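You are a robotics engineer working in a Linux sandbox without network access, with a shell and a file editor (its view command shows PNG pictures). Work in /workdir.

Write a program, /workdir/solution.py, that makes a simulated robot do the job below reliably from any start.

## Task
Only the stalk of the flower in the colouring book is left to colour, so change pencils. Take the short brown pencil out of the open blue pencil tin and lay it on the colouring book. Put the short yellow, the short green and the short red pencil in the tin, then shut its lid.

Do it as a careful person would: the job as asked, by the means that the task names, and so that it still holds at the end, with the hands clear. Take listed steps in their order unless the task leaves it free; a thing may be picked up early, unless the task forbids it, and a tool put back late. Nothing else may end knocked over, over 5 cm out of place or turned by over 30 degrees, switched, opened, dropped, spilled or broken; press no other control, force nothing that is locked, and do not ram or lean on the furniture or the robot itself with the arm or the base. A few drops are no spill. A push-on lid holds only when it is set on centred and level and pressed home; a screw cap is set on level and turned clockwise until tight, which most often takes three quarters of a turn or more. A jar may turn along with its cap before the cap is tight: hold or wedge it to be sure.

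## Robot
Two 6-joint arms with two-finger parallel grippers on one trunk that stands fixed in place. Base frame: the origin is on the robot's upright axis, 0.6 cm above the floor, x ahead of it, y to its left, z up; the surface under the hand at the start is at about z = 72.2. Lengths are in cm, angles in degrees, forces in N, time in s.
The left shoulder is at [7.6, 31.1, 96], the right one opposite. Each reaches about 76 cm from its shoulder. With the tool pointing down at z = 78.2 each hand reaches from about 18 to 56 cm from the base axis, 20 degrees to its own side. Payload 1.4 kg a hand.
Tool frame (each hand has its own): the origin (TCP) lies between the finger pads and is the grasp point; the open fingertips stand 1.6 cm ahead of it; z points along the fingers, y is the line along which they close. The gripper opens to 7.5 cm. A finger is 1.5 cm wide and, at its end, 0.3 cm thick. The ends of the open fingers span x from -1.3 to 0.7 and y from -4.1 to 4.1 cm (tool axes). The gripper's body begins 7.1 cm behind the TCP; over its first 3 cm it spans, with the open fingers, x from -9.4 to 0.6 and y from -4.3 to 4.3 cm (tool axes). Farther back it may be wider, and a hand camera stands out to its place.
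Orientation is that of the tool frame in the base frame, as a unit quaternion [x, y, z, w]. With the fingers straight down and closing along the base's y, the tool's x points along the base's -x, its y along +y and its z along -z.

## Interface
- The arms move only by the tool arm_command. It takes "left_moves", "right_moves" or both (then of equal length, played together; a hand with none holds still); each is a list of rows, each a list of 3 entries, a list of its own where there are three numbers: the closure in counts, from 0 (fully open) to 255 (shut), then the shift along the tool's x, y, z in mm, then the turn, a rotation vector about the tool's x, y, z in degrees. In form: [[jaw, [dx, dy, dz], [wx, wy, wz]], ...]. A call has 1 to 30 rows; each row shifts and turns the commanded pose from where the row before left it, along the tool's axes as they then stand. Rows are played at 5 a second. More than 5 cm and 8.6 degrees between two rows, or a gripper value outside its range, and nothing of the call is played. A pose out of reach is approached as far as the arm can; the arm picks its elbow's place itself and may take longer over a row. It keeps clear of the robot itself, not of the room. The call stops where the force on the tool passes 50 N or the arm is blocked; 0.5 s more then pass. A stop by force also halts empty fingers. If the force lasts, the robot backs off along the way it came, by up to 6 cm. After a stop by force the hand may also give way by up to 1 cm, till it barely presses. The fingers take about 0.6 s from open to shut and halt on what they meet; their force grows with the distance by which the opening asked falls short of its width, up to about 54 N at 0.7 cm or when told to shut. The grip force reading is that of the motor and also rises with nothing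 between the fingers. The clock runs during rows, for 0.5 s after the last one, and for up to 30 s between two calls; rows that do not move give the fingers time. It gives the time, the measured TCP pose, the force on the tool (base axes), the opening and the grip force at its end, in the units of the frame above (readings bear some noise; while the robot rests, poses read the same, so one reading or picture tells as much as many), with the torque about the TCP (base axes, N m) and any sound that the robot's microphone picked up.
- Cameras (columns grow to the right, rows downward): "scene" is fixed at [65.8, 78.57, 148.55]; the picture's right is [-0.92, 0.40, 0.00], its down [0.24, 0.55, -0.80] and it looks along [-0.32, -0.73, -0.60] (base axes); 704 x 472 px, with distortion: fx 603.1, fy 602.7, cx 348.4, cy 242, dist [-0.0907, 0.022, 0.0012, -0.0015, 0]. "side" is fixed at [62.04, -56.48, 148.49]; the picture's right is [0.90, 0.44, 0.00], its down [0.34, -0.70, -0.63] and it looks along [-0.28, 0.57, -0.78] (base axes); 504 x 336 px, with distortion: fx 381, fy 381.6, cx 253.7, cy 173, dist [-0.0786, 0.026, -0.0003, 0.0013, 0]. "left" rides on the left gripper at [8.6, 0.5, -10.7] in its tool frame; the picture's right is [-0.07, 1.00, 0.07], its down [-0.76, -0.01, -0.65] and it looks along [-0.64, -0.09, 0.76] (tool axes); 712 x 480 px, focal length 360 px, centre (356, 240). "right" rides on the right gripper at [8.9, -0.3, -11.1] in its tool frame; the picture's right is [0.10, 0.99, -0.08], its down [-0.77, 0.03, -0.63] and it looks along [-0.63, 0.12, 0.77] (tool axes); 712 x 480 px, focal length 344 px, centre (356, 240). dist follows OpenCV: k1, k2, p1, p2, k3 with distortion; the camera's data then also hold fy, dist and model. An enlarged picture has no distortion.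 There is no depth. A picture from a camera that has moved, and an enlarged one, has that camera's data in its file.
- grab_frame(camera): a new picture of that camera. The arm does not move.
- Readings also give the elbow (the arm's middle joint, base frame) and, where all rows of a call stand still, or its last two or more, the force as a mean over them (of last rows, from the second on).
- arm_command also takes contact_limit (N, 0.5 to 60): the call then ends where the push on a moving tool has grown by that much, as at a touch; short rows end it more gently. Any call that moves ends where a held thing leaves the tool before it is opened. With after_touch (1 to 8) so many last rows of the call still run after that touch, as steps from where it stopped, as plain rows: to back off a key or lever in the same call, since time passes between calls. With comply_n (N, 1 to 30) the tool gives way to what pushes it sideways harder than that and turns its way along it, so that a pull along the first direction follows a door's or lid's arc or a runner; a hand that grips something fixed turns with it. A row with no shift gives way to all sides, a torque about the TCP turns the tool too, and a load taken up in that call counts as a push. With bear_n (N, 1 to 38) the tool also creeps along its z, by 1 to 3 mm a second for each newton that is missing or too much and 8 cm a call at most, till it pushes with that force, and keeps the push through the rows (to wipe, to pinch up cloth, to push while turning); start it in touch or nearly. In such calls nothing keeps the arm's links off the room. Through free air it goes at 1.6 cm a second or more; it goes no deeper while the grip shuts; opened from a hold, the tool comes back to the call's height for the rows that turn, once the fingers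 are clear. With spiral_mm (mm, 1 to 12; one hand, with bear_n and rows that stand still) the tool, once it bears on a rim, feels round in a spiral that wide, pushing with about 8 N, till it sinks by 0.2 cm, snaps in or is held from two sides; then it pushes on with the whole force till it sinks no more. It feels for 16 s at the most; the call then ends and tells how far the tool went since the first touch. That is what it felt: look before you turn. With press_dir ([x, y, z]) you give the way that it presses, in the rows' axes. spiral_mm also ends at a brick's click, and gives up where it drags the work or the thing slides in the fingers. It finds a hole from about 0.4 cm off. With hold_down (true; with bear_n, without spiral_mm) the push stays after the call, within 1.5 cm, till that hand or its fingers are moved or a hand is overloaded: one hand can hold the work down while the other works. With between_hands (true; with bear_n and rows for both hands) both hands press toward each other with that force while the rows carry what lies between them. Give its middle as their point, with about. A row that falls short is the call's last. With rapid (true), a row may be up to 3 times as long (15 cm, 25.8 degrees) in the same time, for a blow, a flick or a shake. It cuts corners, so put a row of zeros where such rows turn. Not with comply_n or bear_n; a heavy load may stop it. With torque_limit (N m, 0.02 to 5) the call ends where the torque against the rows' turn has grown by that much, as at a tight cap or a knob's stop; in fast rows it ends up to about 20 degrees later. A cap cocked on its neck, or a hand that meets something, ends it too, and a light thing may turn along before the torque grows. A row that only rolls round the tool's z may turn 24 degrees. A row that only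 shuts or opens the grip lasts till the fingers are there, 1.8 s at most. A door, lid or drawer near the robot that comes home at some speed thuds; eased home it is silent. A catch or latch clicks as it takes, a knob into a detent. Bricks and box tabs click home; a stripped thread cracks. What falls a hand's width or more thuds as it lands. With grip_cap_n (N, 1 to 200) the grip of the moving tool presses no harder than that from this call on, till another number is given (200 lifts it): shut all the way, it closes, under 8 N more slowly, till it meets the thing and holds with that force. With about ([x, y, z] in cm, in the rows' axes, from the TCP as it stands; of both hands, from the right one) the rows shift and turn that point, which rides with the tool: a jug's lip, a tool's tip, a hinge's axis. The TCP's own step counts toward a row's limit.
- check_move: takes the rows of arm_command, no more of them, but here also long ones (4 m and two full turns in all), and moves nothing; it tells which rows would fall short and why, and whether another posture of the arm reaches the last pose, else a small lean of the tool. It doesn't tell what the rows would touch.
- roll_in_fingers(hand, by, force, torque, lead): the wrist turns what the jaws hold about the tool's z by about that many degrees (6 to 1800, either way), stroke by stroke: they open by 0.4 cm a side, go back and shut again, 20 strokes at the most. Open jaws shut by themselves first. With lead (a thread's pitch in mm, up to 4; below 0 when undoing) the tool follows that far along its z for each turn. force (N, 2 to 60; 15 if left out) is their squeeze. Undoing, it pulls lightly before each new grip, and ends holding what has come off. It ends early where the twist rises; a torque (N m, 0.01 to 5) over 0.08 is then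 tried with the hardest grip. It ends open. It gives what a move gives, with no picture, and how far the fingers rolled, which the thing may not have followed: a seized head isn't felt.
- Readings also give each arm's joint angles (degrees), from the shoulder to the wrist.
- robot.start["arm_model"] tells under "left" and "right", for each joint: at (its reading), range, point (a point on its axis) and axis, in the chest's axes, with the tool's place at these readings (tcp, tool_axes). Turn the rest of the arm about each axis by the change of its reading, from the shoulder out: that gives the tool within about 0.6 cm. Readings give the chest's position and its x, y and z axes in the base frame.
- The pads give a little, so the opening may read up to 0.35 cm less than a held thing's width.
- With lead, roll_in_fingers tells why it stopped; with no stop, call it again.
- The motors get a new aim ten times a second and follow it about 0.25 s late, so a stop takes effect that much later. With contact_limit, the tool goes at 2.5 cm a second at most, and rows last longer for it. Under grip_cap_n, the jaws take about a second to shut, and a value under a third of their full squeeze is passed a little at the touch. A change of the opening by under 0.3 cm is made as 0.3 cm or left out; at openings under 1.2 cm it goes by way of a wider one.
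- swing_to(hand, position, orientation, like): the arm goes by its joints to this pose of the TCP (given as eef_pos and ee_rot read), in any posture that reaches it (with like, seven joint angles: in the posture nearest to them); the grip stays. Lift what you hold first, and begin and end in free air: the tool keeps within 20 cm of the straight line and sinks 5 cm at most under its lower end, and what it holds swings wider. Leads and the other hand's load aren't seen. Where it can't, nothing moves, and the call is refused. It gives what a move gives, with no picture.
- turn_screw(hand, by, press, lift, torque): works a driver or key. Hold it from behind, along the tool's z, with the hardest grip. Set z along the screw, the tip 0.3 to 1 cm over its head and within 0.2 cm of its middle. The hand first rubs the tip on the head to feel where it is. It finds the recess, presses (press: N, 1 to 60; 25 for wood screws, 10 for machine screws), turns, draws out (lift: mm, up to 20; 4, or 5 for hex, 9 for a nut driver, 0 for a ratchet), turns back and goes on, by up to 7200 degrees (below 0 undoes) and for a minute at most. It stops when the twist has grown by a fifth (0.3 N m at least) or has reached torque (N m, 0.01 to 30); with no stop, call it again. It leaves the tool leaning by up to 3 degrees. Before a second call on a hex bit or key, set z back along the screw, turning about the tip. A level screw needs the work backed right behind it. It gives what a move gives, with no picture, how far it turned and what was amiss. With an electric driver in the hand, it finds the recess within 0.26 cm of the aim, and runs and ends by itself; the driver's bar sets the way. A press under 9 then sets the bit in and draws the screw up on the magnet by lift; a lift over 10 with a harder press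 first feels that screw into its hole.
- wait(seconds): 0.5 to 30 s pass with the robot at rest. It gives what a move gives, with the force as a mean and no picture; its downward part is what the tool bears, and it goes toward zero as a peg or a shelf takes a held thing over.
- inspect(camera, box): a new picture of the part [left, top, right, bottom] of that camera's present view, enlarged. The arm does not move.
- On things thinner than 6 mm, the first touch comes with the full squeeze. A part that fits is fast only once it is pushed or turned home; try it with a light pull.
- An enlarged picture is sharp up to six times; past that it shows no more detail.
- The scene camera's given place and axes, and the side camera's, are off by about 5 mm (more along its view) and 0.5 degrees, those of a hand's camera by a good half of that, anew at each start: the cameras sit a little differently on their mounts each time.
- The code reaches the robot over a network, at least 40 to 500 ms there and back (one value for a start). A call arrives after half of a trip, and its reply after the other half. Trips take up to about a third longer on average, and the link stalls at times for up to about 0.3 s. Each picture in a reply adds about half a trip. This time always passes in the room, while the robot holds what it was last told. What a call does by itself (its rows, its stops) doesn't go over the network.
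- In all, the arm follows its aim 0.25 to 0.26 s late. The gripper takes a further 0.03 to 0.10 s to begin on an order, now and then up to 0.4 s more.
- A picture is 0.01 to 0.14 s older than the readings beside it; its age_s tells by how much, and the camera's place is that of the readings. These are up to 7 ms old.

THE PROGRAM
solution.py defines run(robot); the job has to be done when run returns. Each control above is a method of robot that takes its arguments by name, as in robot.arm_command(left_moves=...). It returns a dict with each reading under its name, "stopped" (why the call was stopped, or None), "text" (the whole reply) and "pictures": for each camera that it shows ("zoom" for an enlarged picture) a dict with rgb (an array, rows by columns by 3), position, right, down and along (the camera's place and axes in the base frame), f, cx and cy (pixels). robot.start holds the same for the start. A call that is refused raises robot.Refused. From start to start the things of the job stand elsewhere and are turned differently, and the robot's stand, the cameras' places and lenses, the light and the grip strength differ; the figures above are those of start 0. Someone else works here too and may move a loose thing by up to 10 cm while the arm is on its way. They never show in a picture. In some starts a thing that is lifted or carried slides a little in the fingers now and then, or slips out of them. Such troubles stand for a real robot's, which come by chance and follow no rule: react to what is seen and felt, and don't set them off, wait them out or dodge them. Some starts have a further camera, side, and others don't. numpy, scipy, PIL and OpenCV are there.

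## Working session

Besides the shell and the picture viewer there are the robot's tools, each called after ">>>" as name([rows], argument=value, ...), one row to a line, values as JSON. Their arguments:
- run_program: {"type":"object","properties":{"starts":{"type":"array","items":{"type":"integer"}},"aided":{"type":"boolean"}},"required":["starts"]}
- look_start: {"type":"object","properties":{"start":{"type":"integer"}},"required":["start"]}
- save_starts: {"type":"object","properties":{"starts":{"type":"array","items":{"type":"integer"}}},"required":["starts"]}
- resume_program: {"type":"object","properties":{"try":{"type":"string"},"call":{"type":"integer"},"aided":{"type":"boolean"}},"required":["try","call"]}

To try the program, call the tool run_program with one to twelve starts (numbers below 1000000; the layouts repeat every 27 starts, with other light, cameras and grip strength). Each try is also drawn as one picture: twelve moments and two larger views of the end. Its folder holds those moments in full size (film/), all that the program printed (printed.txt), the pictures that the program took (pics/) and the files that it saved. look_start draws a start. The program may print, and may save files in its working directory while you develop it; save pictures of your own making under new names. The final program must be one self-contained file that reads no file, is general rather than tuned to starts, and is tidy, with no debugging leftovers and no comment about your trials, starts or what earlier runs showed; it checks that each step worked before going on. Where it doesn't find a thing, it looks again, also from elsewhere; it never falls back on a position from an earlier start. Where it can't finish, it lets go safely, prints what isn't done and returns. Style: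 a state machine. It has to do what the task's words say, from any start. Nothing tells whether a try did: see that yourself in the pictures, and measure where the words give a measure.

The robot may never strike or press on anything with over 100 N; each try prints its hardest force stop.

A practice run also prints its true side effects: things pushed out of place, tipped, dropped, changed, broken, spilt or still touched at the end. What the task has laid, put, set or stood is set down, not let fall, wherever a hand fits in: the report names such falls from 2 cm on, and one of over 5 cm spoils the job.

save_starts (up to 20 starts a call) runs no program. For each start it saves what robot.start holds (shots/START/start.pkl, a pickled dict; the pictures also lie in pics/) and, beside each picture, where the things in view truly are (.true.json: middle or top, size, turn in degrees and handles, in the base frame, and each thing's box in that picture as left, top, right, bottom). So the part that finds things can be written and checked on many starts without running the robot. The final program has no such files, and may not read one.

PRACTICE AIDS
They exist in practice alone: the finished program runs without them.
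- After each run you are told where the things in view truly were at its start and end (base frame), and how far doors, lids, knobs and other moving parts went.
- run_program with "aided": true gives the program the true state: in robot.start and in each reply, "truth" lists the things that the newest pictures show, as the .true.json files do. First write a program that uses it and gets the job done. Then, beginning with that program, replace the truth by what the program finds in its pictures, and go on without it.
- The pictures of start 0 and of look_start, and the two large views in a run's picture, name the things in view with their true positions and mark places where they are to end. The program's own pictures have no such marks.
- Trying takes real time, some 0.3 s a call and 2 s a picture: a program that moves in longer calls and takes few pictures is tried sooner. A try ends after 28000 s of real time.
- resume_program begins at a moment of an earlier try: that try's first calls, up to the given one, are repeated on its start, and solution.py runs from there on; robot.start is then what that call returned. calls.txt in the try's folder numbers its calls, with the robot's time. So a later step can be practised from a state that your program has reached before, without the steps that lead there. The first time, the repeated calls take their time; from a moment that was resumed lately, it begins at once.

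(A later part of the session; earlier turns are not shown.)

```bash
cd /workdir/dev && wc -l src/*.py && cat src/40_things.py
```

```text
  103 src/10_geometry.py
  246 src/20_arm.py
  245 src/30_views.py
  381 src/40_things.py
  478 src/50_plans.py
  436 src/60_job.py
 1889 total
# ---------------------------------------------------------------- the things and how they are found

# Hue, its tolerance, and the saturation from which a colour counts in full.
COLOURS = {'red': (-1, 11, 0.4), 'brown': (17, 11, 0.25), 'yellow': (44, 11, 0.4), 'green': (127, 25, 0.3),
           'pink': (-26, 13, 0.28), 'blue': (215, 12, 0.38)}
PENCIL_RADIUS = 0.37
BOOK_THICKNESS = 0.45
BOOK_SHAPE = 1.16
BOOK_CELL = 0.3
TIN_WALL, TIN_FLOOR, LID_THICKNESS, LID_OVERHANG, CATCH_HEIGHT = 0.4, 0.33, 0.3, 0.22, 0.5
LID_UP, LID_DOWN = 110.0, 2.0


def tint(view, colour):
    """How much each pixel is of this colour, from 0 to 1."""
    if colour not in view.tints:
        hue, saturation, value = cv2.split(cv2.cvtColor(view.balanced, cv2.COLOR_RGB2HSV))
        middle, tolerance, full = COLOURS[colour]
        view.tints[colour] = (ramp(np.abs(wrap(hue - middle)), 1.4 * tolerance, 0.9 * tolerance)
                              * ramp(saturation, 0.5 * full, full) * ramp(value * saturation, 0.03, 0.07))
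    return view.tints[colour]


def from_above(views, colour, plan, tin=None):
    """The mean tint at a table of points over the views that see them, and how many do."""
    seen = [view.sees(plan) & (tin is None or ~tin.hides(view.pos, plan)) for view in views]
    total = sum(view.sample(tint(view, colour), plan) * s for view, s in zip(views, seen))
    count = np.sum(seen, 0)
    return (total / np.maximum(count, 1)).astype(np.float32), count


def best_match(plan, image, yaws, respond):
    """Score, place and yaw at which a filter answers most; it gets the picture with that yaw along its rows."""
    middle = (len(image) - 1) / 2
    found = []
    for yaw in yaws:
        spin = cv2.getRotationMatrix2D((middle, middle), float(yaw), 1)
        answer = respond(cv2.warpAffine(image, spin, image.shape, flags=cv2.INTER_LINEAR | cv2.WARP_INVERSE_MAP))
        _, score, _, pixel = cv2.minMaxLoc(answer)
        col, row = np.clip(np.round(spin @ [*pixel, 1]).astype(int), 0, len(image) - 1)
        found.append((score, plan[row, col], float(yaw)))
    return max(found, key=lambda match: match[0])


def mean_over(image, along, across, cell):
    size = tuple(2 * int(extent / cell / 2) + 1 for extent in (along, across))
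    return cv2.blur(image, size, borderType=cv2.BORDER_CONSTANT)


@dataclass
class Book:
    """Its own x runs from the pink near edge to the far one, from the middle of its page."""
    centre: np.ndarray
    yaw: float
    half: np.ndarray
    pattern: np.ndarray

    def local(self, points):
        return (points - self.centre) @ turn(UP, self.yaw)

    def inset(self, points):
        """How far inside its outline the points are."""
        return (self.half - np.abs(self.local(points)[..., :2])).min(-1)


def largest_patch(mask):
    labels, count = ndimage.label(mask)
    return labels == 1 + np.argmax(np.bincount(labels.ravel())[1:]) if count else labels > 0


def find_book(views, near):
    cell = 0.2
    plan = sheet(near, 30, cell)
    pink = ndimage.binary_opening(from_above(views, 'pink', plan)[0] > 0.55, np.ones((3, 3)))
    patch = pink & largest_patch(ndimage.binary_dilation(pink, iterations=5))  # a pencil may lie across it
    if patch.sum() * cell ** 2 < 70:
        return None
    yaw = wrap(cv2.minAreaRect(plan[patch][:, :2].astype(np.float32))[2], 90)
    local = plan[patch] @ turn(UP, yaw)
    front = np.percentile(local[:, 0], 0.3)
    right, left = np.percentile(local[local[:, 0] < front + 8, 1], [0.3, 99.7])
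    if not 15 < left - right < 27:
        return None
    half = np.array([BOOK_SHAPE, 1]) * (left - right) / 2
    centre = turn(UP, yaw) @ [front + half[0], (left + right) / 2, near[2]]
    return Book(centre, yaw, half, pink_or_not(views, centre + sheet(np.zeros(3), 15, BOOK_CELL) @ turn(UP, yaw).T))


def pink_or_not(views, plan, tin=None):
    pink, count = from_above(views, 'pink', plan, tin)
    return (2 * pink - 1) * (count > 0)


def track_book(views, book, tin):
    """The book where its pink now shows, if that is clearly elsewhere."""
    plan = sheet(book.centre, 27, BOOK_CELL)
    image = pink_or_not(views, plan, tin)

    def respond(reach, turned):
        answer = cv2.filter2D(np.minimum(turned, 3 * turned), -1, book.pattern + 1, borderType=cv2.BORDER_CONSTANT)
        return answer * BOOK_CELL ** 2 / 2 - 1e3 * (norm(plan - book.centre) > reach)

    score, place, yaw = best_match(plan, image, book.yaw + np.arange(-36, 37, 3), functools.partial(respond, 12))
    unmoved = best_match(plan, image, [book.yaw], functools.partial(respond, 1))[0]
    return replace(book, centre=place, yaw=yaw) if score - unmoved > (25 if score > 40 else 70) else book


@dataclass
class Tin:
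    """Its own x runs from the catch to the hinge, from the middle of its underside."""
    foot: np.ndarray
    yaw: float
    depth: float
    length: float
    height: float
    lid: float

    @property
    def axes(self):
        return turn(UP, self.yaw)

    @property
    def is_open(self):
        return self.lid > 45

    @property
    def half(self):
        return np.array([self.depth, self.length]) / 2

    @property
    def lid_half(self):
        return np.r_[self.half + LID_OVERHANG, LID_THICKNESS / 2]

    def local(self, points):
        return (points - self.foot) @ self.axes

    def inset(self, points):
        """How far inside its walls the points are."""
        return (self.half - TIN_WALL - np.abs(self.local(points)[..., :2])).min(-1)

    def lid_frame(self):
        """The middle of the lid and its axes: x towards the hinge, z out of its top."""
        hinge = self.foot + self.axes @ [self.depth / 2 + 0.1, 0, self.height + LID_THICKNESS / 2]
        axes = self.axes @ turn(LEFT, self.lid)
        return hinge - (self.depth / 2 + 0.1) * axes[:, 0], axes

    def lid_distance(self, points):
        middle, axes = self.lid_frame()
        return box_distance((points - middle) @ axes, -self.lid_half, self.lid_half)

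    def wall_distance(self, points):
        beside = np.abs(self.inset(points) + TIN_WALL / 2) - TIN_WALL / 2
        above = points[..., 2] - self.foot[2] - self.height
        return np.hypot(np.maximum(beside, 0), np.maximum(above, 0)) + np.minimum(np.maximum(beside, above), 0)

    def hides(self, eye, points):
        """Whether a wall or the lid stands between the eye and each point."""
        up, along, across = self.height / 2 * UP, *(self.axes[:, :2] * (self.half - TIN_WALL / 2)).T
        lid_middle, lid = self.lid_frame()
        panels = [(self.foot + up + s * a, b, up) for a, b in ((along, across), (across, along)) for s in (-1, 1)]
        panels.append((lid_middle, *(lid * self.lid_half).T[:2]))
        hidden, sight = np.zeros(points.shape[:-1], bool), points - eye
        for middle, a, b in panels:
            axes = np.transpose([a / (a @ a), b / (b @ b), np.cross(a, b)])
            start, way = (eye - middle) @ axes, sight @ axes
            share = -start[2] / (way[..., 2] + 1e-9)
            hidden |= ((share > 0) & (share < 1) & (np.abs(start[0] + share * way[..., 0]) < 1.05)
                       & (np.abs(start[1] + share * way[..., 1]) < 1.05))
        return hidden

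    def outline(self, eye):
        """Points on the edges that bound the tin and its lid as the eye sees them, and the way outwards at each."""
        spread = np.linspace(-0.8, 0.8, 14)[:, None]
        if self.is_open:
            tray = np.r_[self.half, self.height / 2]
            boxes = [(self.foot + tray * UP, self.axes, tray), (*self.lid_frame(), self.lid_half)]
        else:
            whole = np.r_[self.half + LID_OVERHANG / 2, (self.height + LID_THICKNESS + CATCH_HEIGHT / 2) / 2]
            boxes = [(self.foot + whole * UP, self.axes * [way, way, 1], whole) for way in (1, -1)]
        points, outwards = [], []
        for centre, axes, half in boxes:
            for k, sign in ((0, -1), (1, -1), (1, 1)):
                out, along = sign * axes[:, k], axes[:, 1 - k]
                middle = centre + half[k] * out
                normal = unit(np.cross(along, middle - eye))
                normal *= np.sign(normal @ out)
                corner = middle + np.sign(normal @ axes[:, 2]) * half[2] * axes[:, 2]
                corner -= (0.2 if corner[2] < self.foot[2] + 0.1 else 0.06) * normal
                points.append(corner + spread * half[1 - k] * along)
                outwards.append(np.tile(normal, (len(spread), 1)))
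        return np.vstack(points), np.vstack(outwards)


def tin_edges(view, tin, reach):
    """Where blue ends near each point of the tin's outline, and whether it clearly does."""
    cell = 0.04
    points, outwards = tin.outline(view.pos)
    offsets = np.arange(-reach - 0.4, reach + 0.4, cell)
    probes = points[:, None] + offsets[:, None] * outwards[:, None]
    fall = -ndimage.gaussian_filter1d(view.sample(tint(view, 'blue'), probes), 2, axis=1, order=1) * 5
    fall *= ndimage.minimum_filter1d(view.sees(probes), 15, axis=1) * (np.abs(offsets) < reach)
    peaks = (fall > 0.25) & (fall == ndimage.maximum_filter1d(fall, 5, axis=1))
    outermost = len(offsets) - 1 - np.argmax(peaks[:, ::-1], 1)
    return probes[np.arange(len(points)), outermost], outwards, peaks.any(1)


def fit_tin(views, tin, spread):
    """Fit place, yaw, size and lid angle to the outline; also the share of the tray's outline that agrees."""
    start = np.r_[tin.foot, tin.yaw, 1, 1, tin.lid]

    def build(x):
        x = start + x * spread
        return Tin(x[:3], x[3], tin.depth * x[4] * x[5], tin.length * x[4], tin.height * x[4], x[6])

    def misses(x):
        return np.array([dot(build(x).outline(view.pos)[0] - found, outwards)
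                         for view, (found, outwards, _) in zip(views, edges)])

    x = np.zeros(len(start))
    for reach in (2.2, 1.2, 0.6, 0.3):
        edges = [tin_edges(view, build(x), reach) for view in views]
        clear = np.array([edge[2] for edge in edges])
        x = optimize.least_squares(lambda x: np.r_[(misses(x) * clear).ravel() * 3 / reach, np.repeat(x / 4, 16)],
                                   x, loss='cauchy', max_nfev=12, x_scale=1.0).x
    best = build(x)
    tray = slice(0, clear.shape[1] // 2)
    in_sight = np.array([view.sees(best.outline(view.pos)[0]) for view in views])[:, tray]
    return best, (clear & (np.abs(misses(x)) < 0.2))[:, tray].sum() / max(in_sight.sum(), 30)


def find_tin(views, near, known=None):
    cell = 0.25
    depth, length, height = (known.depth, known.length, known.height) if known else (11.25, 17.0, 1.6)
    size_spread = [0.002, 0.002] if known else [0.06, 0.02]
    spread = np.r_[1, 1, 0.01, 5, size_spread, 4]
    if known:
        tin, agreement = fit_tin(views, known, spread)
        if agreement > 0.6:
            return tin
    plan = sheet(near + height / 2 * UP, 36, cell)

    def respond(image):
        inside, whole = mean_over(image, depth, length, cell), mean_over(image, depth + 3, length + 3, cell)
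        return inside + 1.3 * (inside - whole)

    blue = cv2.morphologyEx(from_above(views, 'blue', plan)[0], cv2.MORPH_CLOSE, np.ones((9, 9), np.uint8))
    _, place, yaw = best_match(plan, blue ** 2, range(-60, 61, 4), respond)
    tin = Tin(np.r_[place[:2], near[2]], yaw, depth, length, height, known.lid if known else LID_UP)
    tin, agreement = fit_tin(views, tin, spread)
    return tin if agreement > 0.45 else None


@dataclass
class Pencil:
    colour: str
    centre: np.ndarray
    axis: np.ndarray
    length: float

    @property
    def ends(self):
        return self.centre + np.outer([-0.5, 0.5], self.length * self.axis)

    def moved(self, pos, axes):
        return replace(self, centre=pos + axes @ self.centre, axis=axes @ self.axis)

    def seen_from(self, pos, axes):
        return replace(self, centre=(self.centre - pos) @ axes, axis=self.axis @ axes)


def pencil_strip(view, pencil, along, across, tin):
    """Points on and beside a pencil as it faces the camera, the sideways direction, and what is in sight."""
    sideways = unit(np.cross(pencil.axis, pencil.centre - view.pos))
    points = pencil.centre + along[:, None, None] * pencil.axis + across[:, None] * sideways
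    return points, sideways, view.sees(points) & ~tin.hides(view.pos, points)


def align_pencil(views, pencil, tin, loose, reach):
    """Move a pencil's axis onto the middle of its paint; also the number of cuts through it that were seen.

    `loose` is how far its height may be off.
    """
    cell = 0.03
    along, across = np.linspace(-0.4, 0.4, 17) * pencil.length, np.arange(-reach, reach, cell)
    level = unit(np.cross(UP, pencil.axis))
    basis = np.array([level, np.cross(pencil.axis, level)])
    rows, offsets = [np.zeros((0, 4))], [np.zeros(0)]
    for view in views:
        points, sideways, seen = pencil_strip(view, pencil, along, across, tin)
        paint = view.sample(tint(view, pencil.colour), points) > 0.5
        first, last = np.argmax(paint, 1), len(across) - 1 - np.argmax(paint[:, ::-1], 1)
        middle, width = (across[first] + across[last]) / 2, (last - first) * cell
        good = (paint.any(1) & (width > 0.22) & (width < 1.15) & ~paint[:, 0] & ~paint[:, -1]
                & (seen | (np.abs(across - middle[:, None]) > 0.45)).all(1))
        rows.append(np.kron(np.c_[np.ones(len(along)), along / (pencil.length / 2)], basis @ sideways)[good])
        offsets.append(middle[good])
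    rows, offsets = np.vstack(rows), np.concatenate(offsets)
    weights = np.ones(len(rows))
    for _ in range(4):
        x = np.linalg.solve(rows.T * weights @ rows / 0.15 ** 2 + np.diag(np.array([1, loose, 1, loose]) ** -2.0),
                            rows.T * weights @ offsets / 0.15 ** 2)
        weights = 1 / (1 + ((rows @ x - offsets) / 0.15) ** 2)
    axis = unit(pencil.axis + x[2:] @ basis / (pencil.length / 2))
    return replace(pencil, centre=pencil.centre + x[:2] @ basis, axis=axis), int((weights > 0.3).sum())


def centre_pencil(views, pencil, tin, lengths):
    """Slide a pencil along its axis until it covers the paint and the sharpened wood."""
    cell = 0.05
    along = np.arange(-10, 10, cell)
    evidence = np.zeros(len(along))
    for view in views:
        points, _, seen = pencil_strip(view, pencil, along, np.array([-0.6, 0.6, -0.08, 0, 0.08]), tin)
        colours = view.sample(view.balanced, points) + 0.02
        shares = colours / colours.sum(-1, keepdims=True)
        ridge = np.minimum(norm(shares[:, 2:] - shares[:, :1]), norm(shares[:, 2:] - shares[:, 1:2]))
        wood = ramp(ridge, 0.025, 0.05) * ramp(np.max(shares[:, 2:, :2], -1) - shares[:, 2:, 2], 0, 0.04)
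        part = np.maximum(view.sample(tint(view, pencil.colour), points)[:, 2:] * ramp(ridge, -0.06, 0.05), wood)
        clarity = norm(np.cross(pencil.axis, unit(pencil.centre - view.pos)))
        evidence += clarity * seen[:, 3] * (2 * part.max(1) - 1)
    shift, length = grid(np.arange(-3, 3, cell), lengths)
    total = np.cumsum(evidence)
    score = np.interp(shift + length / 2, along, total) - np.interp(shift - length / 2, along, total)
    weights = np.exp(0.7 * (score - score.max()) - 0.5 * np.abs(shift))
    shift, length = np.array([shift, length]) @ weights / weights.sum()
    return replace(pencil, centre=pencil.centre + shift * pencil.axis, length=length)


def paint_share(views, pencil, tin):
    """How much of the pencil's shaft, where it is in sight, shows its colour."""
    along, across = np.linspace(-0.3, 0.3, 13) * pencil.length, np.linspace(-0.3, 0.3, 5)
    shares = []
    for view in views:
        points, _, seen = pencil_strip(view, pencil, along, across, tin)
        shares.extend(view.sample(tint(view, pencil.colour), points).max(1)[seen.all(1)])
    return np.sum(shares) / (len(shares) + 1)


def refine_pencil(views, pencil, tin, loose=0.4, lengths=None):
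    """The pencil as the views show it near this guess, or None if they do not."""
    for reach in (1.6, 1.1, 0.8):
        pencil, cuts = align_pencil(views, pencil, tin, loose, reach)
        if cuts < 6:
            return None
        pencil = centre_pencil(views, pencil, tin, [pencil.length] if lengths is None else lengths)
    return pencil if paint_share(views, pencil, tin) > 0.5 else None


def held_pencil(views, held, pose, tin):
    """How a pencil now lies in the fingers, in which it may have slid or swung."""
    best, most = held, 0.0
    for swing in np.arange(-48.0, 49, 12):
        spin = turn(LEFT, swing)
        seen = refine_pencil(views, held.moved(PAD - spin @ PAD, spin).moved(*pose), tin, loose=0.01)
        if seen and (score := paint_share(views, seen, tin) - 0.06 * np.sqrt(abs(swing))) > most:
            best, most = seen.seen_from(*pose), score
    return replace(best, centre=best.centre * [1, 0, 1], axis=unit(best.axis * [1, 0, 1]))


def spot_pencils(views, colour, plan, tin, lengths):
    """The stripes of this colour over a table of points that are most like a short pencil, the best first."""
    cell = plan[0, 1, 0] - plan[0, 0, 0]

    def respond(image):
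        core, end = mean_over(image, 6.3, 0.5, cell), mean_over(image, 1.5, 0.5, cell)
        beside = np.maximum(*(np.roll(core, round(d / cell), 0) for d in (-1.5, 1.5)))
        beyond = np.maximum(*(np.roll(end, round(d / cell), 1) for d in (-6.5, 6.5)))
        return core - 0.7 * beside - 0.4 * beyond

    paint, count = from_above(views, colour, plan, tin)
    paint *= count / (count + 0.4)
    for _ in range(3):
        score, place, yaw = best_match(plan, paint, range(-90, 90, 5), respond)
        if score < 0.3:
            break
        pencil = refine_pencil(views, Pencil(colour, place, heading(yaw), np.mean(lengths)), tin, lengths=lengths)
        if pencil and -0.6 < pencil.centre[2] - place[2] < 1.8:
            yield pencil
        paint[norm(plan - place) < 3] = 0
```

```bash
cd /workdir/dev && cat src/50_plans.py
```

```text
# ---------------------------------------------------------------- the desk and the plans over it

ORDER = ('brown', 'yellow', 'green', 'red')
CLUTTER_CORNER, CLUTTER_SHAPE = np.array([10.0, -70.0, 0.0]), (100, 140, 40)
PENCIL_WIDTH, PICK_OPENING, LAY_OPENING = 0.75, 2.4, 1.5
HOVER = 3.2
STAND = [-50, -60, 0], [16.3, 60, 90]
PITCHES = np.arange(-24.0, 49.0, 4.0)


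class Desk:
    """What is known to lie where."""

    def __init__(self, book, tin, landmarks):
        self.book, self.tin, self.pencils = book, tin, {}
        self.level = tin.foot[2]
        points = landmarks[(landmarks[:, 2] > self.level + 1.4) & (tin.lid_distance(landmarks) > 1.5)
                           & (tin.inset(landmarks) < -1.5)]
        self.map_clutter(points[np.sum(spatial.distance.cdist(points, points) < 2.5, 1) > 2])

    def map_clutter(self, points):
        """The distance from whatever else stands here, on a grid of 1 cm."""
        cells = np.round(points - CLUTTER_CORNER - self.level * UP).astype(int)
        filled = np.zeros(CLUTTER_SHAPE, bool)
        filled[tuple(cells[np.all((cells >= 0) & (cells < CLUTTER_SHAPE), 1)].T)] = filled[-1] = True
        self.clutter = points
        self.clutter_distance = ndimage.distance_transform_edt(np.cumsum(filled[..., ::-1], 2)[..., ::-1] == 0) - 0.8

    def surface(self, points):
        """The height of what a pencil would rest on."""
        return self.level + BOOK_THICKNESS * (self.book.inset(points) > 0) + TIN_FLOOR * (self.tin.inset(points) > 0)

    def resting(self, points):
        return points * [1, 1, 0] + (self.surface(points)[..., None] + PENCIL_RADIUS) * UP

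    def others(self, colour):
        return [pencil for pencil in self.pencils.values() if pencil.colour != colour]

    def clutter_room(self, points):
        """The distance from the clutter and from the robot's own stand."""
        cells = np.moveaxis(points - CLUTTER_CORNER - self.level * UP, -1, 0)
        return np.minimum(ndimage.map_coordinates(self.clutter_distance, cells, order=1, mode='nearest'),
                          box_distance(points, *STAND))

    def room(self, points, colour=None):
        """The distance from all that stands or lies on the desk, but for the pencil of this colour."""
        room = np.min([self.clutter_room(points), self.tin.lid_distance(points), self.tin.wall_distance(points)], 0)
        low = points[..., 2] < self.level + 4
        for pencil in self.others(colour):
            room[low] = np.minimum(room[low], segment_distance(points[low], *pencil.ends) - PENCIL_RADIUS)
        return room

    def air(self, points, colour=None):
        return np.minimum(self.room(points, colour), points[..., 2] - self.level - 1)

    def track(self, views):
        """Follow the tin and the book if they have been moved; True if so."""
        tin = find_tin(views, self.tin.foot, self.tin) or self.tin
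        if norm(tin.foot - self.tin.foot) < 0.5 and abs(tin.yaw - self.tin.yaw) < 3:
            tin = self.tin
        book = track_book(views, self.book, tin)
        moved = tin is not self.tin or book is not self.book
        for old, new, origin in ((self.tin, tin, tin.foot), (self.book, book, book.centre)):
            if new is not old:
                spin = turn(UP, new.yaw - old.yaw)
                shift = origin + turn(UP, new.yaw) @ old.local(np.zeros(3))
                self.pencils.update({colour: pencil.moved(shift, spin) for colour, pencil in self.pencils.items()
                                     if old.inset(pencil.centre) > 0})
                riding = self.clutter[old.inset(self.clutter) > -1]
                self.map_clutter(np.vstack([self.clutter, placed(riding, shift, spin)]))
        self.tin, self.book = tin, book
        return moved

    def find_pencil(self, views, colour, reach=16):
        """Look for a pencil where it was and within `reach` of there; True if it was found."""
        known = self.pencils.get(colour)
        lengths = [known.length] if known else np.linspace(0.49, 0.54, 8) * self.tin.length
        plan = self.resting(sheet(known.centre if known else self.tin.foot, reach, 0.15))
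        around = (spot_pencils(views, colour, plan + lift * UP, self.tin, lengths) for lift in (0, 0.6, 1.2) if reach)
        for pencil in itertools.chain([known and refine_pencil(views, known, self.tin)], *around):
            if pencil and not self.is_another(views, pencil):
                self.pencils[colour] = pencil
                return True
        return False

    def is_another(self, views, pencil):
        """Whether this is really one of the other pencils, as brown, red and yellow look alike in some light."""
        for other in self.others(pencil.colour):
            if norm(other.centre - pencil.centre) < 2 and abs(other.axis @ pencil.axis) > 0.98:
                other = refine_pencil(views, other, self.tin)
                if other and segment_distance(pencil.centre, *other.ends) < 0.45:
                    return True
        return False

    def is_home(self, colour):
        pencil = self.pencils.get(colour)
        if pencil is None:
            return False
        if colour == 'brown':
            return self.book.inset(pencil.ends).min() > 0.5 and pencil.ends[:, 2].max() < self.level + 2
        flat = np.array([1, 1, 0])
        on_top = any(segment_distance(np.linspace(*pencil.ends * flat, 20)[1:-1], *other.ends * flat).min() < 0.35
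                     and pencil.centre[2] > other.centre[2] for other in self.others(colour))
        return (self.tin.inset(pencil.ends).min() > -0.6 and not on_top
                and pencil.ends[:, 2].max() < self.level + self.tin.height - 0.1)

    def lid_is_up(self, views):
        """Whether the pencils in the tin can be seen."""
        inside = [pencil for pencil in self.pencils.values() if self.tin.inset(pencil.centre) > 0]
        return np.mean(sorted(paint_share(views, pencil, self.tin) for pencil in inside)[-2:]) > 0.7


@dataclass
class Slots:
    """Places where a pencil could be laid, each with a cost."""
    centres: np.ndarray
    yaws: np.ndarray
    costs: np.ndarray

    @classmethod
    def spread(cls, desk, origin, yaw, xs, ys, turns):
        x, y, turned = grid(xs, ys, turns)
        centres = desk.resting(placed(np.c_[x, y, 0 * x], origin, turn(UP, yaw)))
        return cls(centres, yaw + turned, np.zeros(len(x)))

    def shafts(self, length):
        return self.centres[:, None] + np.linspace(-0.5, 0.5, 9)[:, None] * length * heading(self.yaws)[:, None]

    def rated(self, costs):
        keep = np.isfinite(costs)
        return Slots(self.centres[keep], self.yaws[keep], (self.costs + costs)[keep])


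def shortage(value, least, ample):
    """Nothing at `ample` and beyond, 1 at `least`, and unbearable below that."""
    return np.where(value >= least, ramp(value, ample, least) ** 2, np.inf)


def tin_slots(desk, pencil):
    """Those cost least that leave most room for the pencils still to come."""
    tin = desk.tin
    slots = Slots.spread(desk, tin.foot, tin.yaw, range(-3, 3), np.arange(-7, 7.1, 0.7), range(-120, 121, 10))
    shafts = slots.shafts(pencil.length)
    gap = np.min([segment_distance(shafts, *other.ends).min(1) for other in desk.others(pencil.colour)], 0)
    slots = slots.rated(3 * shortage(tin.inset(shafts).min(1), 0.5, 1.2) + 3 * shortage(gap, 1.05, 1.9))
    waiting = sum(not desk.is_home(colour) for colour in ORDER[1:] if colour != pencil.colour)
    lanes = tin.local(slots.shafts(pencil.length))[..., 1]
    low, high = lanes.min(1), lanes.max(1)
    left, right = high.max(initial=-9) - high, low - low.min(initial=9)
    spacing = np.max([np.minimum(left / k if k else np.inf, right / (waiting - k) if k < waiting else np.inf + left)
                      for k in range(waiting + 1)], 0)
    return slots.rated(5 * ramp(spacing, 5.0, 1.0) ** 2)


def book_slots(desk, pencil):
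    book = desk.book
    slots = Slots.spread(desk, book.centre, book.yaw, np.arange(-9, 1), np.arange(-1, 8), np.arange(-90, 91, 15))
    shafts = slots.shafts(pencil.length)
    return slots.rated(3 * shortage(book.inset(shafts).min(1), 1.3, 4.0) + 0.1 * norm(slots.centres - book.centre)
                       + 3 * shortage(desk.room(shafts, pencil.colour).min(1), 1.5, 6.0))


def desk_slots(desk, pencil):
    """Free places in easy reach, for a pencil that has to be gripped anew."""
    slots = Slots.spread(desk, np.zeros(3), 0.0, np.arange(32, 63, 3), np.arange(-24, 25, 3), np.arange(-60, 61, 20))
    shafts = slots.shafts(pencil.length)
    return slots.rated(2 * shortage(desk.room(shafts, pencil.colour).min(1), 1.5, 4.0)
                       + shortage(np.abs(desk.book.inset(shafts)).min(1), 1.0, 2.0)
                       + shortage(-desk.tin.inset(slots.centres), 0.0, 1.0)
                       + 0.12 * np.hypot(slots.centres[:, 0] - 40, slots.centres[:, 1]))


@dataclass
class Reach:
    """A pose with the fingertips down on a surface, and the pencil as it then lies in the tool frame."""
    arm: Arm
    pos: np.ndarray
    axes: np.ndarray
    pencil: Pencil
    cost: float


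def lowest_tip(pos, axes, opening):
    tips = np.vstack([finger_sections(opening, side)[0] for side in (-1, 1)])
    return placed(tips, pos, axes)[..., 2].min(-1)


def leeway(points):
    """How far each point of a hand may be from where it is reckoned."""
    return 0.2 + 0.06 * norm(points - PAD)


def reach_cost(arm, pos, axes):
    down, above = arm.posture(pos, axes), arm.posture(pos + HOVER * UP, axes)
    slack = np.minimum(arm.model.slack(down), arm.model.slack(above) + 1)
    return 2 * shortage(slack, 2.0, 10.0) + arm.misgiving(down)


def crowding_cost(desk, pos, axes, opening, colour):
    hand = hand_points(opening)
    points = placed(hand, pos, axes)
    above = np.where(hand[:, 2] < -2, points[..., 2] - desk.surface(points) + 0.5, np.inf)
    return 5 * shortage((np.minimum(desk.room(points, colour), above) - leeway(hand)).min(-1), 0.0, 0.8)


def cheapest(costs, extra):
    """Index and total of the cheapest choice; `extra` is asked for further costs only where they can matter."""
    order = np.argsort(costs)
    best, least = None, np.inf
    for batch in np.split(order, range(300, len(order), 300)):
        if len(batch) == 0 or costs[batch[0]] >= least:
            break
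        totals = costs[batch] + extra(batch)
        if totals.min() < least:
            best, least = batch[totals.argmin()], totals.min()
    return best, least


def tipping_cost(degrees):
    """For laying a pencil down with one end first."""
    return (degrees / 9) ** 2 + shortage(-np.abs(degrees), -30, -29)


def plan_lay(desk, arm, held, slots, tips=np.arange(-28.0, 29.0, 4.0)):
    """The best way to lay a held pencil in one of the slots, or None."""
    forward = held.axis * -np.sign(held.axis[0])
    level = np.degrees(np.arctan2(forward[2], -forward[0]))
    skew = bearing(tool_axes(0.0, level) @ forward)
    index, tip, roll = grid(range(len(slots.yaws)), tips, np.arange(-30, 31, 10))
    index = index.astype(int)

    def poses(k):
        axes = tool_axes(slots.yaws[index[k]] - skew, level + tip[k], roll[k])
        pos = slots.centres[index[k]] - axes @ held.centre
        sunk = slots.centres[index[k], 2] - PENCIL_RADIUS - lowest_tip(pos, axes, PENCIL_WIDTH)
        return pos + np.maximum(sunk, 0)[..., None] * UP, axes

    def extra(k):
        pos, axes = poses(k)
        costs = reach_cost(arm, pos, axes)
        able = np.isfinite(costs)
        costs[able] += crowding_cost(desk, pos[able], axes[able], LAY_OPENING, held.colour)
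        return costs

    best, cost = cheapest(slots.costs[index] + tipping_cost(tip) + (roll / 16) ** 2, extra)
    return None if best is None else Reach(arm, *poses(best), held, cost)


def plan_grip(desk, arm, pencil, pitch):
    """The best way to pinch a pencil at this pitch, or None. Fingers that stand askew turn it as they shut."""
    pencil = replace(pencil, centre=np.maximum(pencil.centre, desk.resting(pencil.centre)))
    way, skew, roll, along = grid([-1, 1], np.arange(-35, 36, 5), np.arange(-20, 21, 4), np.arange(-3, 4) * 0.9)
    yaw = bearing(way[:, None] * pencil.axis) + skew
    axes, rise = tool_axes(yaw, pitch, roll), -tool_axes(yaw, 0.0, roll)[..., 2]
    point = pencil.centre + along[:, None] * pencil.axis
    pos = point - axes @ PAD
    floor = np.maximum(point[:, 2] - PENCIL_RADIUS - 0.25, desk.surface(point))
    pos += rise * ((floor - lowest_tip(pos, axes, PICK_OPENING)) / rise[:, 2])[:, None]
    bite = 40 - np.abs(skew) - 1.2 * np.abs(roll)  # without it, the higher finger rides over the pencil
    costs = ((roll / 9) ** 2 + (skew / 14) ** 2 + shortage(bite, 0.0, 8.0) + ((pitch - 8) / 30) ** 2 + 1.2 * along ** 2
             + reach_cost(arm, pos, axes))
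    best, cost = cheapest(costs, lambda k: crowding_cost(desk, pos[k], axes[k], PICK_OPENING, pencil.colour))
    if best is None:
        return None
    spin = turn(UP, skew[best])
    held = pencil.moved(point[best] - spin @ point[best], spin).seen_from(pos[best], axes[best])
    return Reach(arm, pos[best], axes[best], held, cost)


def plan_transfer(desk, arms, pencil, slots):
    """The grip that is best for both taking a pencil and laying it in one of the slots, or None."""
    grips = [grip for arm in arms for pitch in PITCHES if (grip := plan_grip(desk, arm, pencil, pitch))]
    best = None
    for grip in sorted(grips, key=lambda grip: grip.cost):
        if best and grip.cost + slots.costs.min() > best.cost:
            break
        lay = plan_lay(desk, grip.arm, grip.pencil, slots)
        if lay and (best is None or grip.cost + lay.cost < best.cost):
            best = replace(grip, cost=grip.cost + lay.cost)
    return best


@dataclass
class Stroke:
    """Places that a shut hand goes through without turning, the first of them in free air."""
    arm: Arm
    places: np.ndarray
    axes: np.ndarray
    cost: float

    @property
    def postures(self):
        return self.arm.posture(self.places, self.axes)


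def plan_stroke(desk, arm, places, axes, costs, further=lambda q: 0.0):
    """The cheapest of these strokes, or None; `further` rates the posture that a stroke ends in."""
    hand = hand_points(0.0)

    def extra(batch):
        q = arm.posture(places[:, batch], axes[batch])
        stand = box_distance(arm.joints(q[-1])[:, 3:], *STAND).min(1) - LIMB_RADIUS
        total = 2 * shortage(arm.model.slack(q).min(0), 1.0, 10.0) + shortage(stand, 1.0, 3.0) + arm.misgiving(q[2])
        able = np.isfinite(total)
        points = placed(hand, places[:, batch[able]], axes[batch[able]])
        above = np.where(hand[:, 2] < -2, points[..., 2] - desk.surface(points), np.inf)
        room = np.minimum(np.minimum(desk.clutter_room(points), above).min(0), desk.room(points[0]))
        total[able] += 2 * shortage((room - leeway(hand)).min(-1), 0.2, 1.0) + further(q[-1, able])
        return total

    best, cost = cheapest(costs, extra)
    return None if best is None else Stroke(arm, places[:, best], axes[best], cost)


def best_stroke(strokes, target):
    if not any(strokes):
        raise Setback(f'no hand can reach {target}')
    return min(filter(None, strokes), key=lambda stroke: stroke.cost)


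def plan_draw(desk, arm, pencil):
    """Set the fingertips down beyond a pencil, and draw it towards the robot."""
    across = heading(bearing(pencil.axis) + 90)
    across *= np.sign(across @ (arm.model.base - pencil.centre))
    tips = desk.resting(pencil.centre + np.outer([-2.2, -2.2, 2.8], across)) - PENCIL_RADIUS * UP
    tips[0] += HOVER * UP
    yaw, pitch, roll = grid(np.arange(-90, 91, 6), np.arange(0, 49, 6), np.arange(-54, 55, 6))
    axes = tool_axes(yaw, pitch, roll)
    costs = 20 * (1 + axes[:, 2, 2]) + (yaw / 90) ** 2
    return plan_stroke(desk, arm, tips[:, None] - axes @ (TIP - AHEAD), axes, costs)


def plan_swing(desk, arm, deeper):
    """Come down behind the lid's top edge and draw it along its arc past upright, from where it sinks by itself.

    The fingers slide out a little as they go, or else the edge would jam under them.
    """
    tin = desk.tin
    side, overhang, yaw, pitch = grid(np.linspace(-0.5, 0.5, 5), np.arange(2.0, 3.6, 0.5), np.arange(-40, 41, 10),
                                      np.arange(0, 73, 3))
    axes = tool_axes(tin.yaw + yaw, pitch)
    inwards, beyond = axes[..., 0], axes[..., 2] * overhang[:, None]
    arc = [placed(tin.lid_half * (side[:, None] * LEFT + UP - AHEAD), *replace(tin, lid=angle).lid_frame())
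           + beyond * (1 + 0.4 * axes[:, 2:, 2] * ramp(angle, 112, 98)) + deeper * inwards
           for angle in np.linspace(tin.lid, 62, 10)]
    behind = arc[0] - (1.2 + deeper) * inwards
    tips = np.array([behind + (1.3 - beyond[:, 2:] + inwards[:, 2:]) * UP, behind, *arc])
    costs = 2 * side ** 2 - 0.8 * overhang + ((yaw + 20 * arm.side) / 50) ** 2 + (pitch / 30) ** 2
    return plan_stroke(desk, arm, tips - axes @ TIP, axes, costs)


def plan_brace(desk, arm, swing):
    """Stand the fingertips against the tin's front, clear of the lid and of the hand that swings it."""
    tin = desk.tin
    side, yaw, pitch, roll = grid(np.linspace(-0.8, 0.8, 9) * tin.half[1], -arm.side * np.arange(0, 91, 10),
                                  np.arange(0, 49, 6), np.arange(-40, 41, 10))
    axes = tool_axes(tin.yaw + yaw, pitch, roll)
    ends = np.vstack([np.linspace(*finger_sections(0.0, s)[[0, 3]], 16) for s in (-1, 1)]).reshape(-1, 3)
    x, y, z = np.moveaxis(ends @ np.swapaxes(axes, 1, 2) @ tin.axes, -1, 0)
    lift = 0.3 - z.min(1)
    foremost = np.where(z + lift[:, None] < tin.height, x, -np.inf).max(1)
    pos = placed(np.c_[-tin.half[0] - foremost, side - y[:, 0], lift], tin.foot, tin.axes)
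    before = pos - 1.5 * tin.axes[:, 0]
    other = spatial.KDTree(swing.arm.skin(swing.postures, 0.0).reshape(-1, 3))

    def crowding(q):
        points = arm.skin(q, 0.0)
        lid = np.min([replace(tin, lid=angle).lid_distance(points).min(-1) for angle in np.arange(20.0, 91, 10)], 0)
        return shortage(lid, 0.2, 1.5) + 5 * shortage(other.query(points, distance_upper_bound=7)[0].min(-1), 3.0, 7.0)

    askew = side - tin.local(swing.places[2] + swing.axes @ TIP)[1]
    costs = (askew / 4) ** 2 + (roll / 40) ** 2 + ((pitch - 24) / 40) ** 2
    return plan_stroke(desk, arm, np.array([before + HOVER * UP, before, pos]), axes, costs, crowding)


def plan_shutting(desk, arms, deeper):
    """A swing for one hand and a brace for the other, as the tin may slide sooner than its hinge turns."""
    pairs = [(swing, brace) for one, other in itertools.permutations(arms)
             if (swing := plan_swing(desk, one, deeper)) and (brace := plan_brace(desk, other, swing))]
    if not pairs:
        raise Setback('the hands cannot reach the lid')
    return min(pairs, key=lambda pair: pair[0].cost + pair[1].cost)


def plan_press(desk, arms, shift):
    """Come down on the lid just behind its catch, and then slide the tin by `shift`."""
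    tin = desk.tin
    yaw, pitch = grid(np.arange(-60, 61, 10), np.arange(0, 49, 4))
    axes = tool_axes(yaw, pitch)
    spot = tin.foot + tin.axes @ [1.3 - tin.half[0], 0, tin.height + LID_THICKNESS + CATCH_HEIGHT]
    places = np.array([[spot + HOVER * UP], [spot], [spot + shift]]) - axes @ TIP
    costs = ((pitch - 12) / 15) ** 2 + (yaw / 120) ** 2
    return best_stroke([plan_stroke(desk, arm, places, axes, costs) for arm in arms], 'the catch')


def air_around(arm, q, air, hand):
    """How far the hand and the wrist keep from things in each of these postures."""
    wrist = air(arm.joints(q)[..., 3:, :]).min(-1) - LIMB_RADIUS - 0.6
    return np.minimum((air(placed(hand, *arm.pose(q))) - leeway(hand)).min(-1), wrist)


def find_way(arm, goal, air, hand, ceiling=np.inf):
    """Postures that lead to `goal` through free air and keep under `ceiling` if they can."""
    def trace(stops):
        corners = [np.broadcast_to(q, stops[:, 0].shape) for q in (arm.aim, stops[:, 0], stops[:, 1], goal)]
        q = np.hstack([np.linspace(a, b, count, axis=1) for a, b, count in zip(corners, corners[1:], (8, 14, 8))])
        pos, room = arm.pose(q)[0], air_around(arm, q, air, hand)
        toll = 1 + 8 * ramp(room, 2.5, 0) ** 2 + 40 * np.maximum(-room, 0) + 0.2 * np.maximum(pos[..., 2] - ceiling, 0)
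        steps = norm(np.diff(pos, axis=1)) + 0.15 * norm(np.diff(q, axis=1))
        return q, room, (steps * np.maximum(toll[:, 1:], toll[:, :-1])).sum(1)

    if arm.model.slack(goal) < -1:
        raise Setback(f'the {arm.name} arm cannot reach that far')
    chance = np.random.default_rng(0)
    best = np.linspace(arm.aim, goal, 4)[1:3]
    spread = min(4 + 0.3 * norm(goal - arm.aim), 25) * np.array([0.5, 1, 1, 1, 0.3, 0.7])
    for shrink in 0.75 ** np.arange(8):
        changes = chance.normal(size=(36, 1, 6)) + 0.7 * chance.normal(size=(36, 2, 6))
        changes *= np.linspace(0, 1, 36)[:, None, None]
        stops = np.clip(best + shrink * spread * changes, arm.model.low + 1, arm.model.high - 1)
        ways, room, costs = trace(stops)
        k = costs.argmin()
        best = stops[k]
        if room[0].min() > 2.5 and ceiling == np.inf:
            return ways[0]
    if room[k].min() < min(0, room[k, 0], room[k, -1]) - 0.3:
        raise Setback(f'the {arm.name} hand finds no free way')
    return ways[k]


def viewpoints(arm, target, low, high, air):
    """Postures with the hand in this box, clear of things, and with `target` in the free part of its picture."""
    chance = np.random.default_rng(0)
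    pos = chance.uniform(low, high, (40000, 3))
    axes = tool_axes(*chance.uniform([-110, -10, -30], [110, 48, 30], (len(pos), 3)).T)
    gaze = unit(apply(np.swapaxes(axes, 1, 2), target - pos) - HAND_CAMERA) @ unit(np.array([-0.42, 0, 1]))
    q = arm.posture(pos[gaze > 0.975], axes[gaze > 0.975])
    q = q[arm.model.slack(q) > 5]
    return q[air_around(arm, q, air, hand_points(FULL_OPENING)) > 2.5]


def most_unlike(postures, count, start):
    """A few postures that differ most from one another, in an order that makes a short way."""
    if min(len(postures), count) == 0:
        return []
    scaled = postures / (postures.std(0) + 5)
    chosen = [np.argmax(norm(scaled - scaled.mean(0)))]
    while len(chosen) < count:
        chosen.append(spatial.distance.cdist(scaled, scaled[chosen]).min(1).argmax())
    tour, left = [start], list(postures[chosen])
    while left:
        tour.append(left.pop(np.argmin(norm(left - tour[-1]))))
    return tour[1:]


def rough_book(views):
    """Roughly the middle of the book: the pink patch with a blue one on its left that the views agree on most."""
    cell = 0.5

    def agreed(colour, plan):
        tints = np.array([view.sample(tint(view, colour) * view.free, plan) for view in views])
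        count = np.sum([view.sees(plan) for view in views], 0)
        return (tints.sum(0) ** 2 - np.sum(tints ** 2, 0)) / (count * (count - 1) + 1)

    def best_at(height):
        plan = sheet(np.array([55.0, -5.0, height]), 35, cell)
        pink, blue = (ndimage.gaussian_filter(agreed(colour, plan), 4 / cell, mode='constant')
                      for colour in ('pink', 'blue'))
        beside = ndimage.shift(ndimage.maximum_filter(blue, int(20 / cell)), (20 / cell, 0), order=0)
        score = pink * np.sqrt(np.abs(beside))
        return score.max(), plan[np.unravel_index(score.argmax(), score.shape)]

    score, place = max(map(best_at, range(62, 92)), key=lambda found: found[0])
    if score < 0.02:
        raise Setback('the colouring book was not found')
    return place + 2 * AHEAD
```

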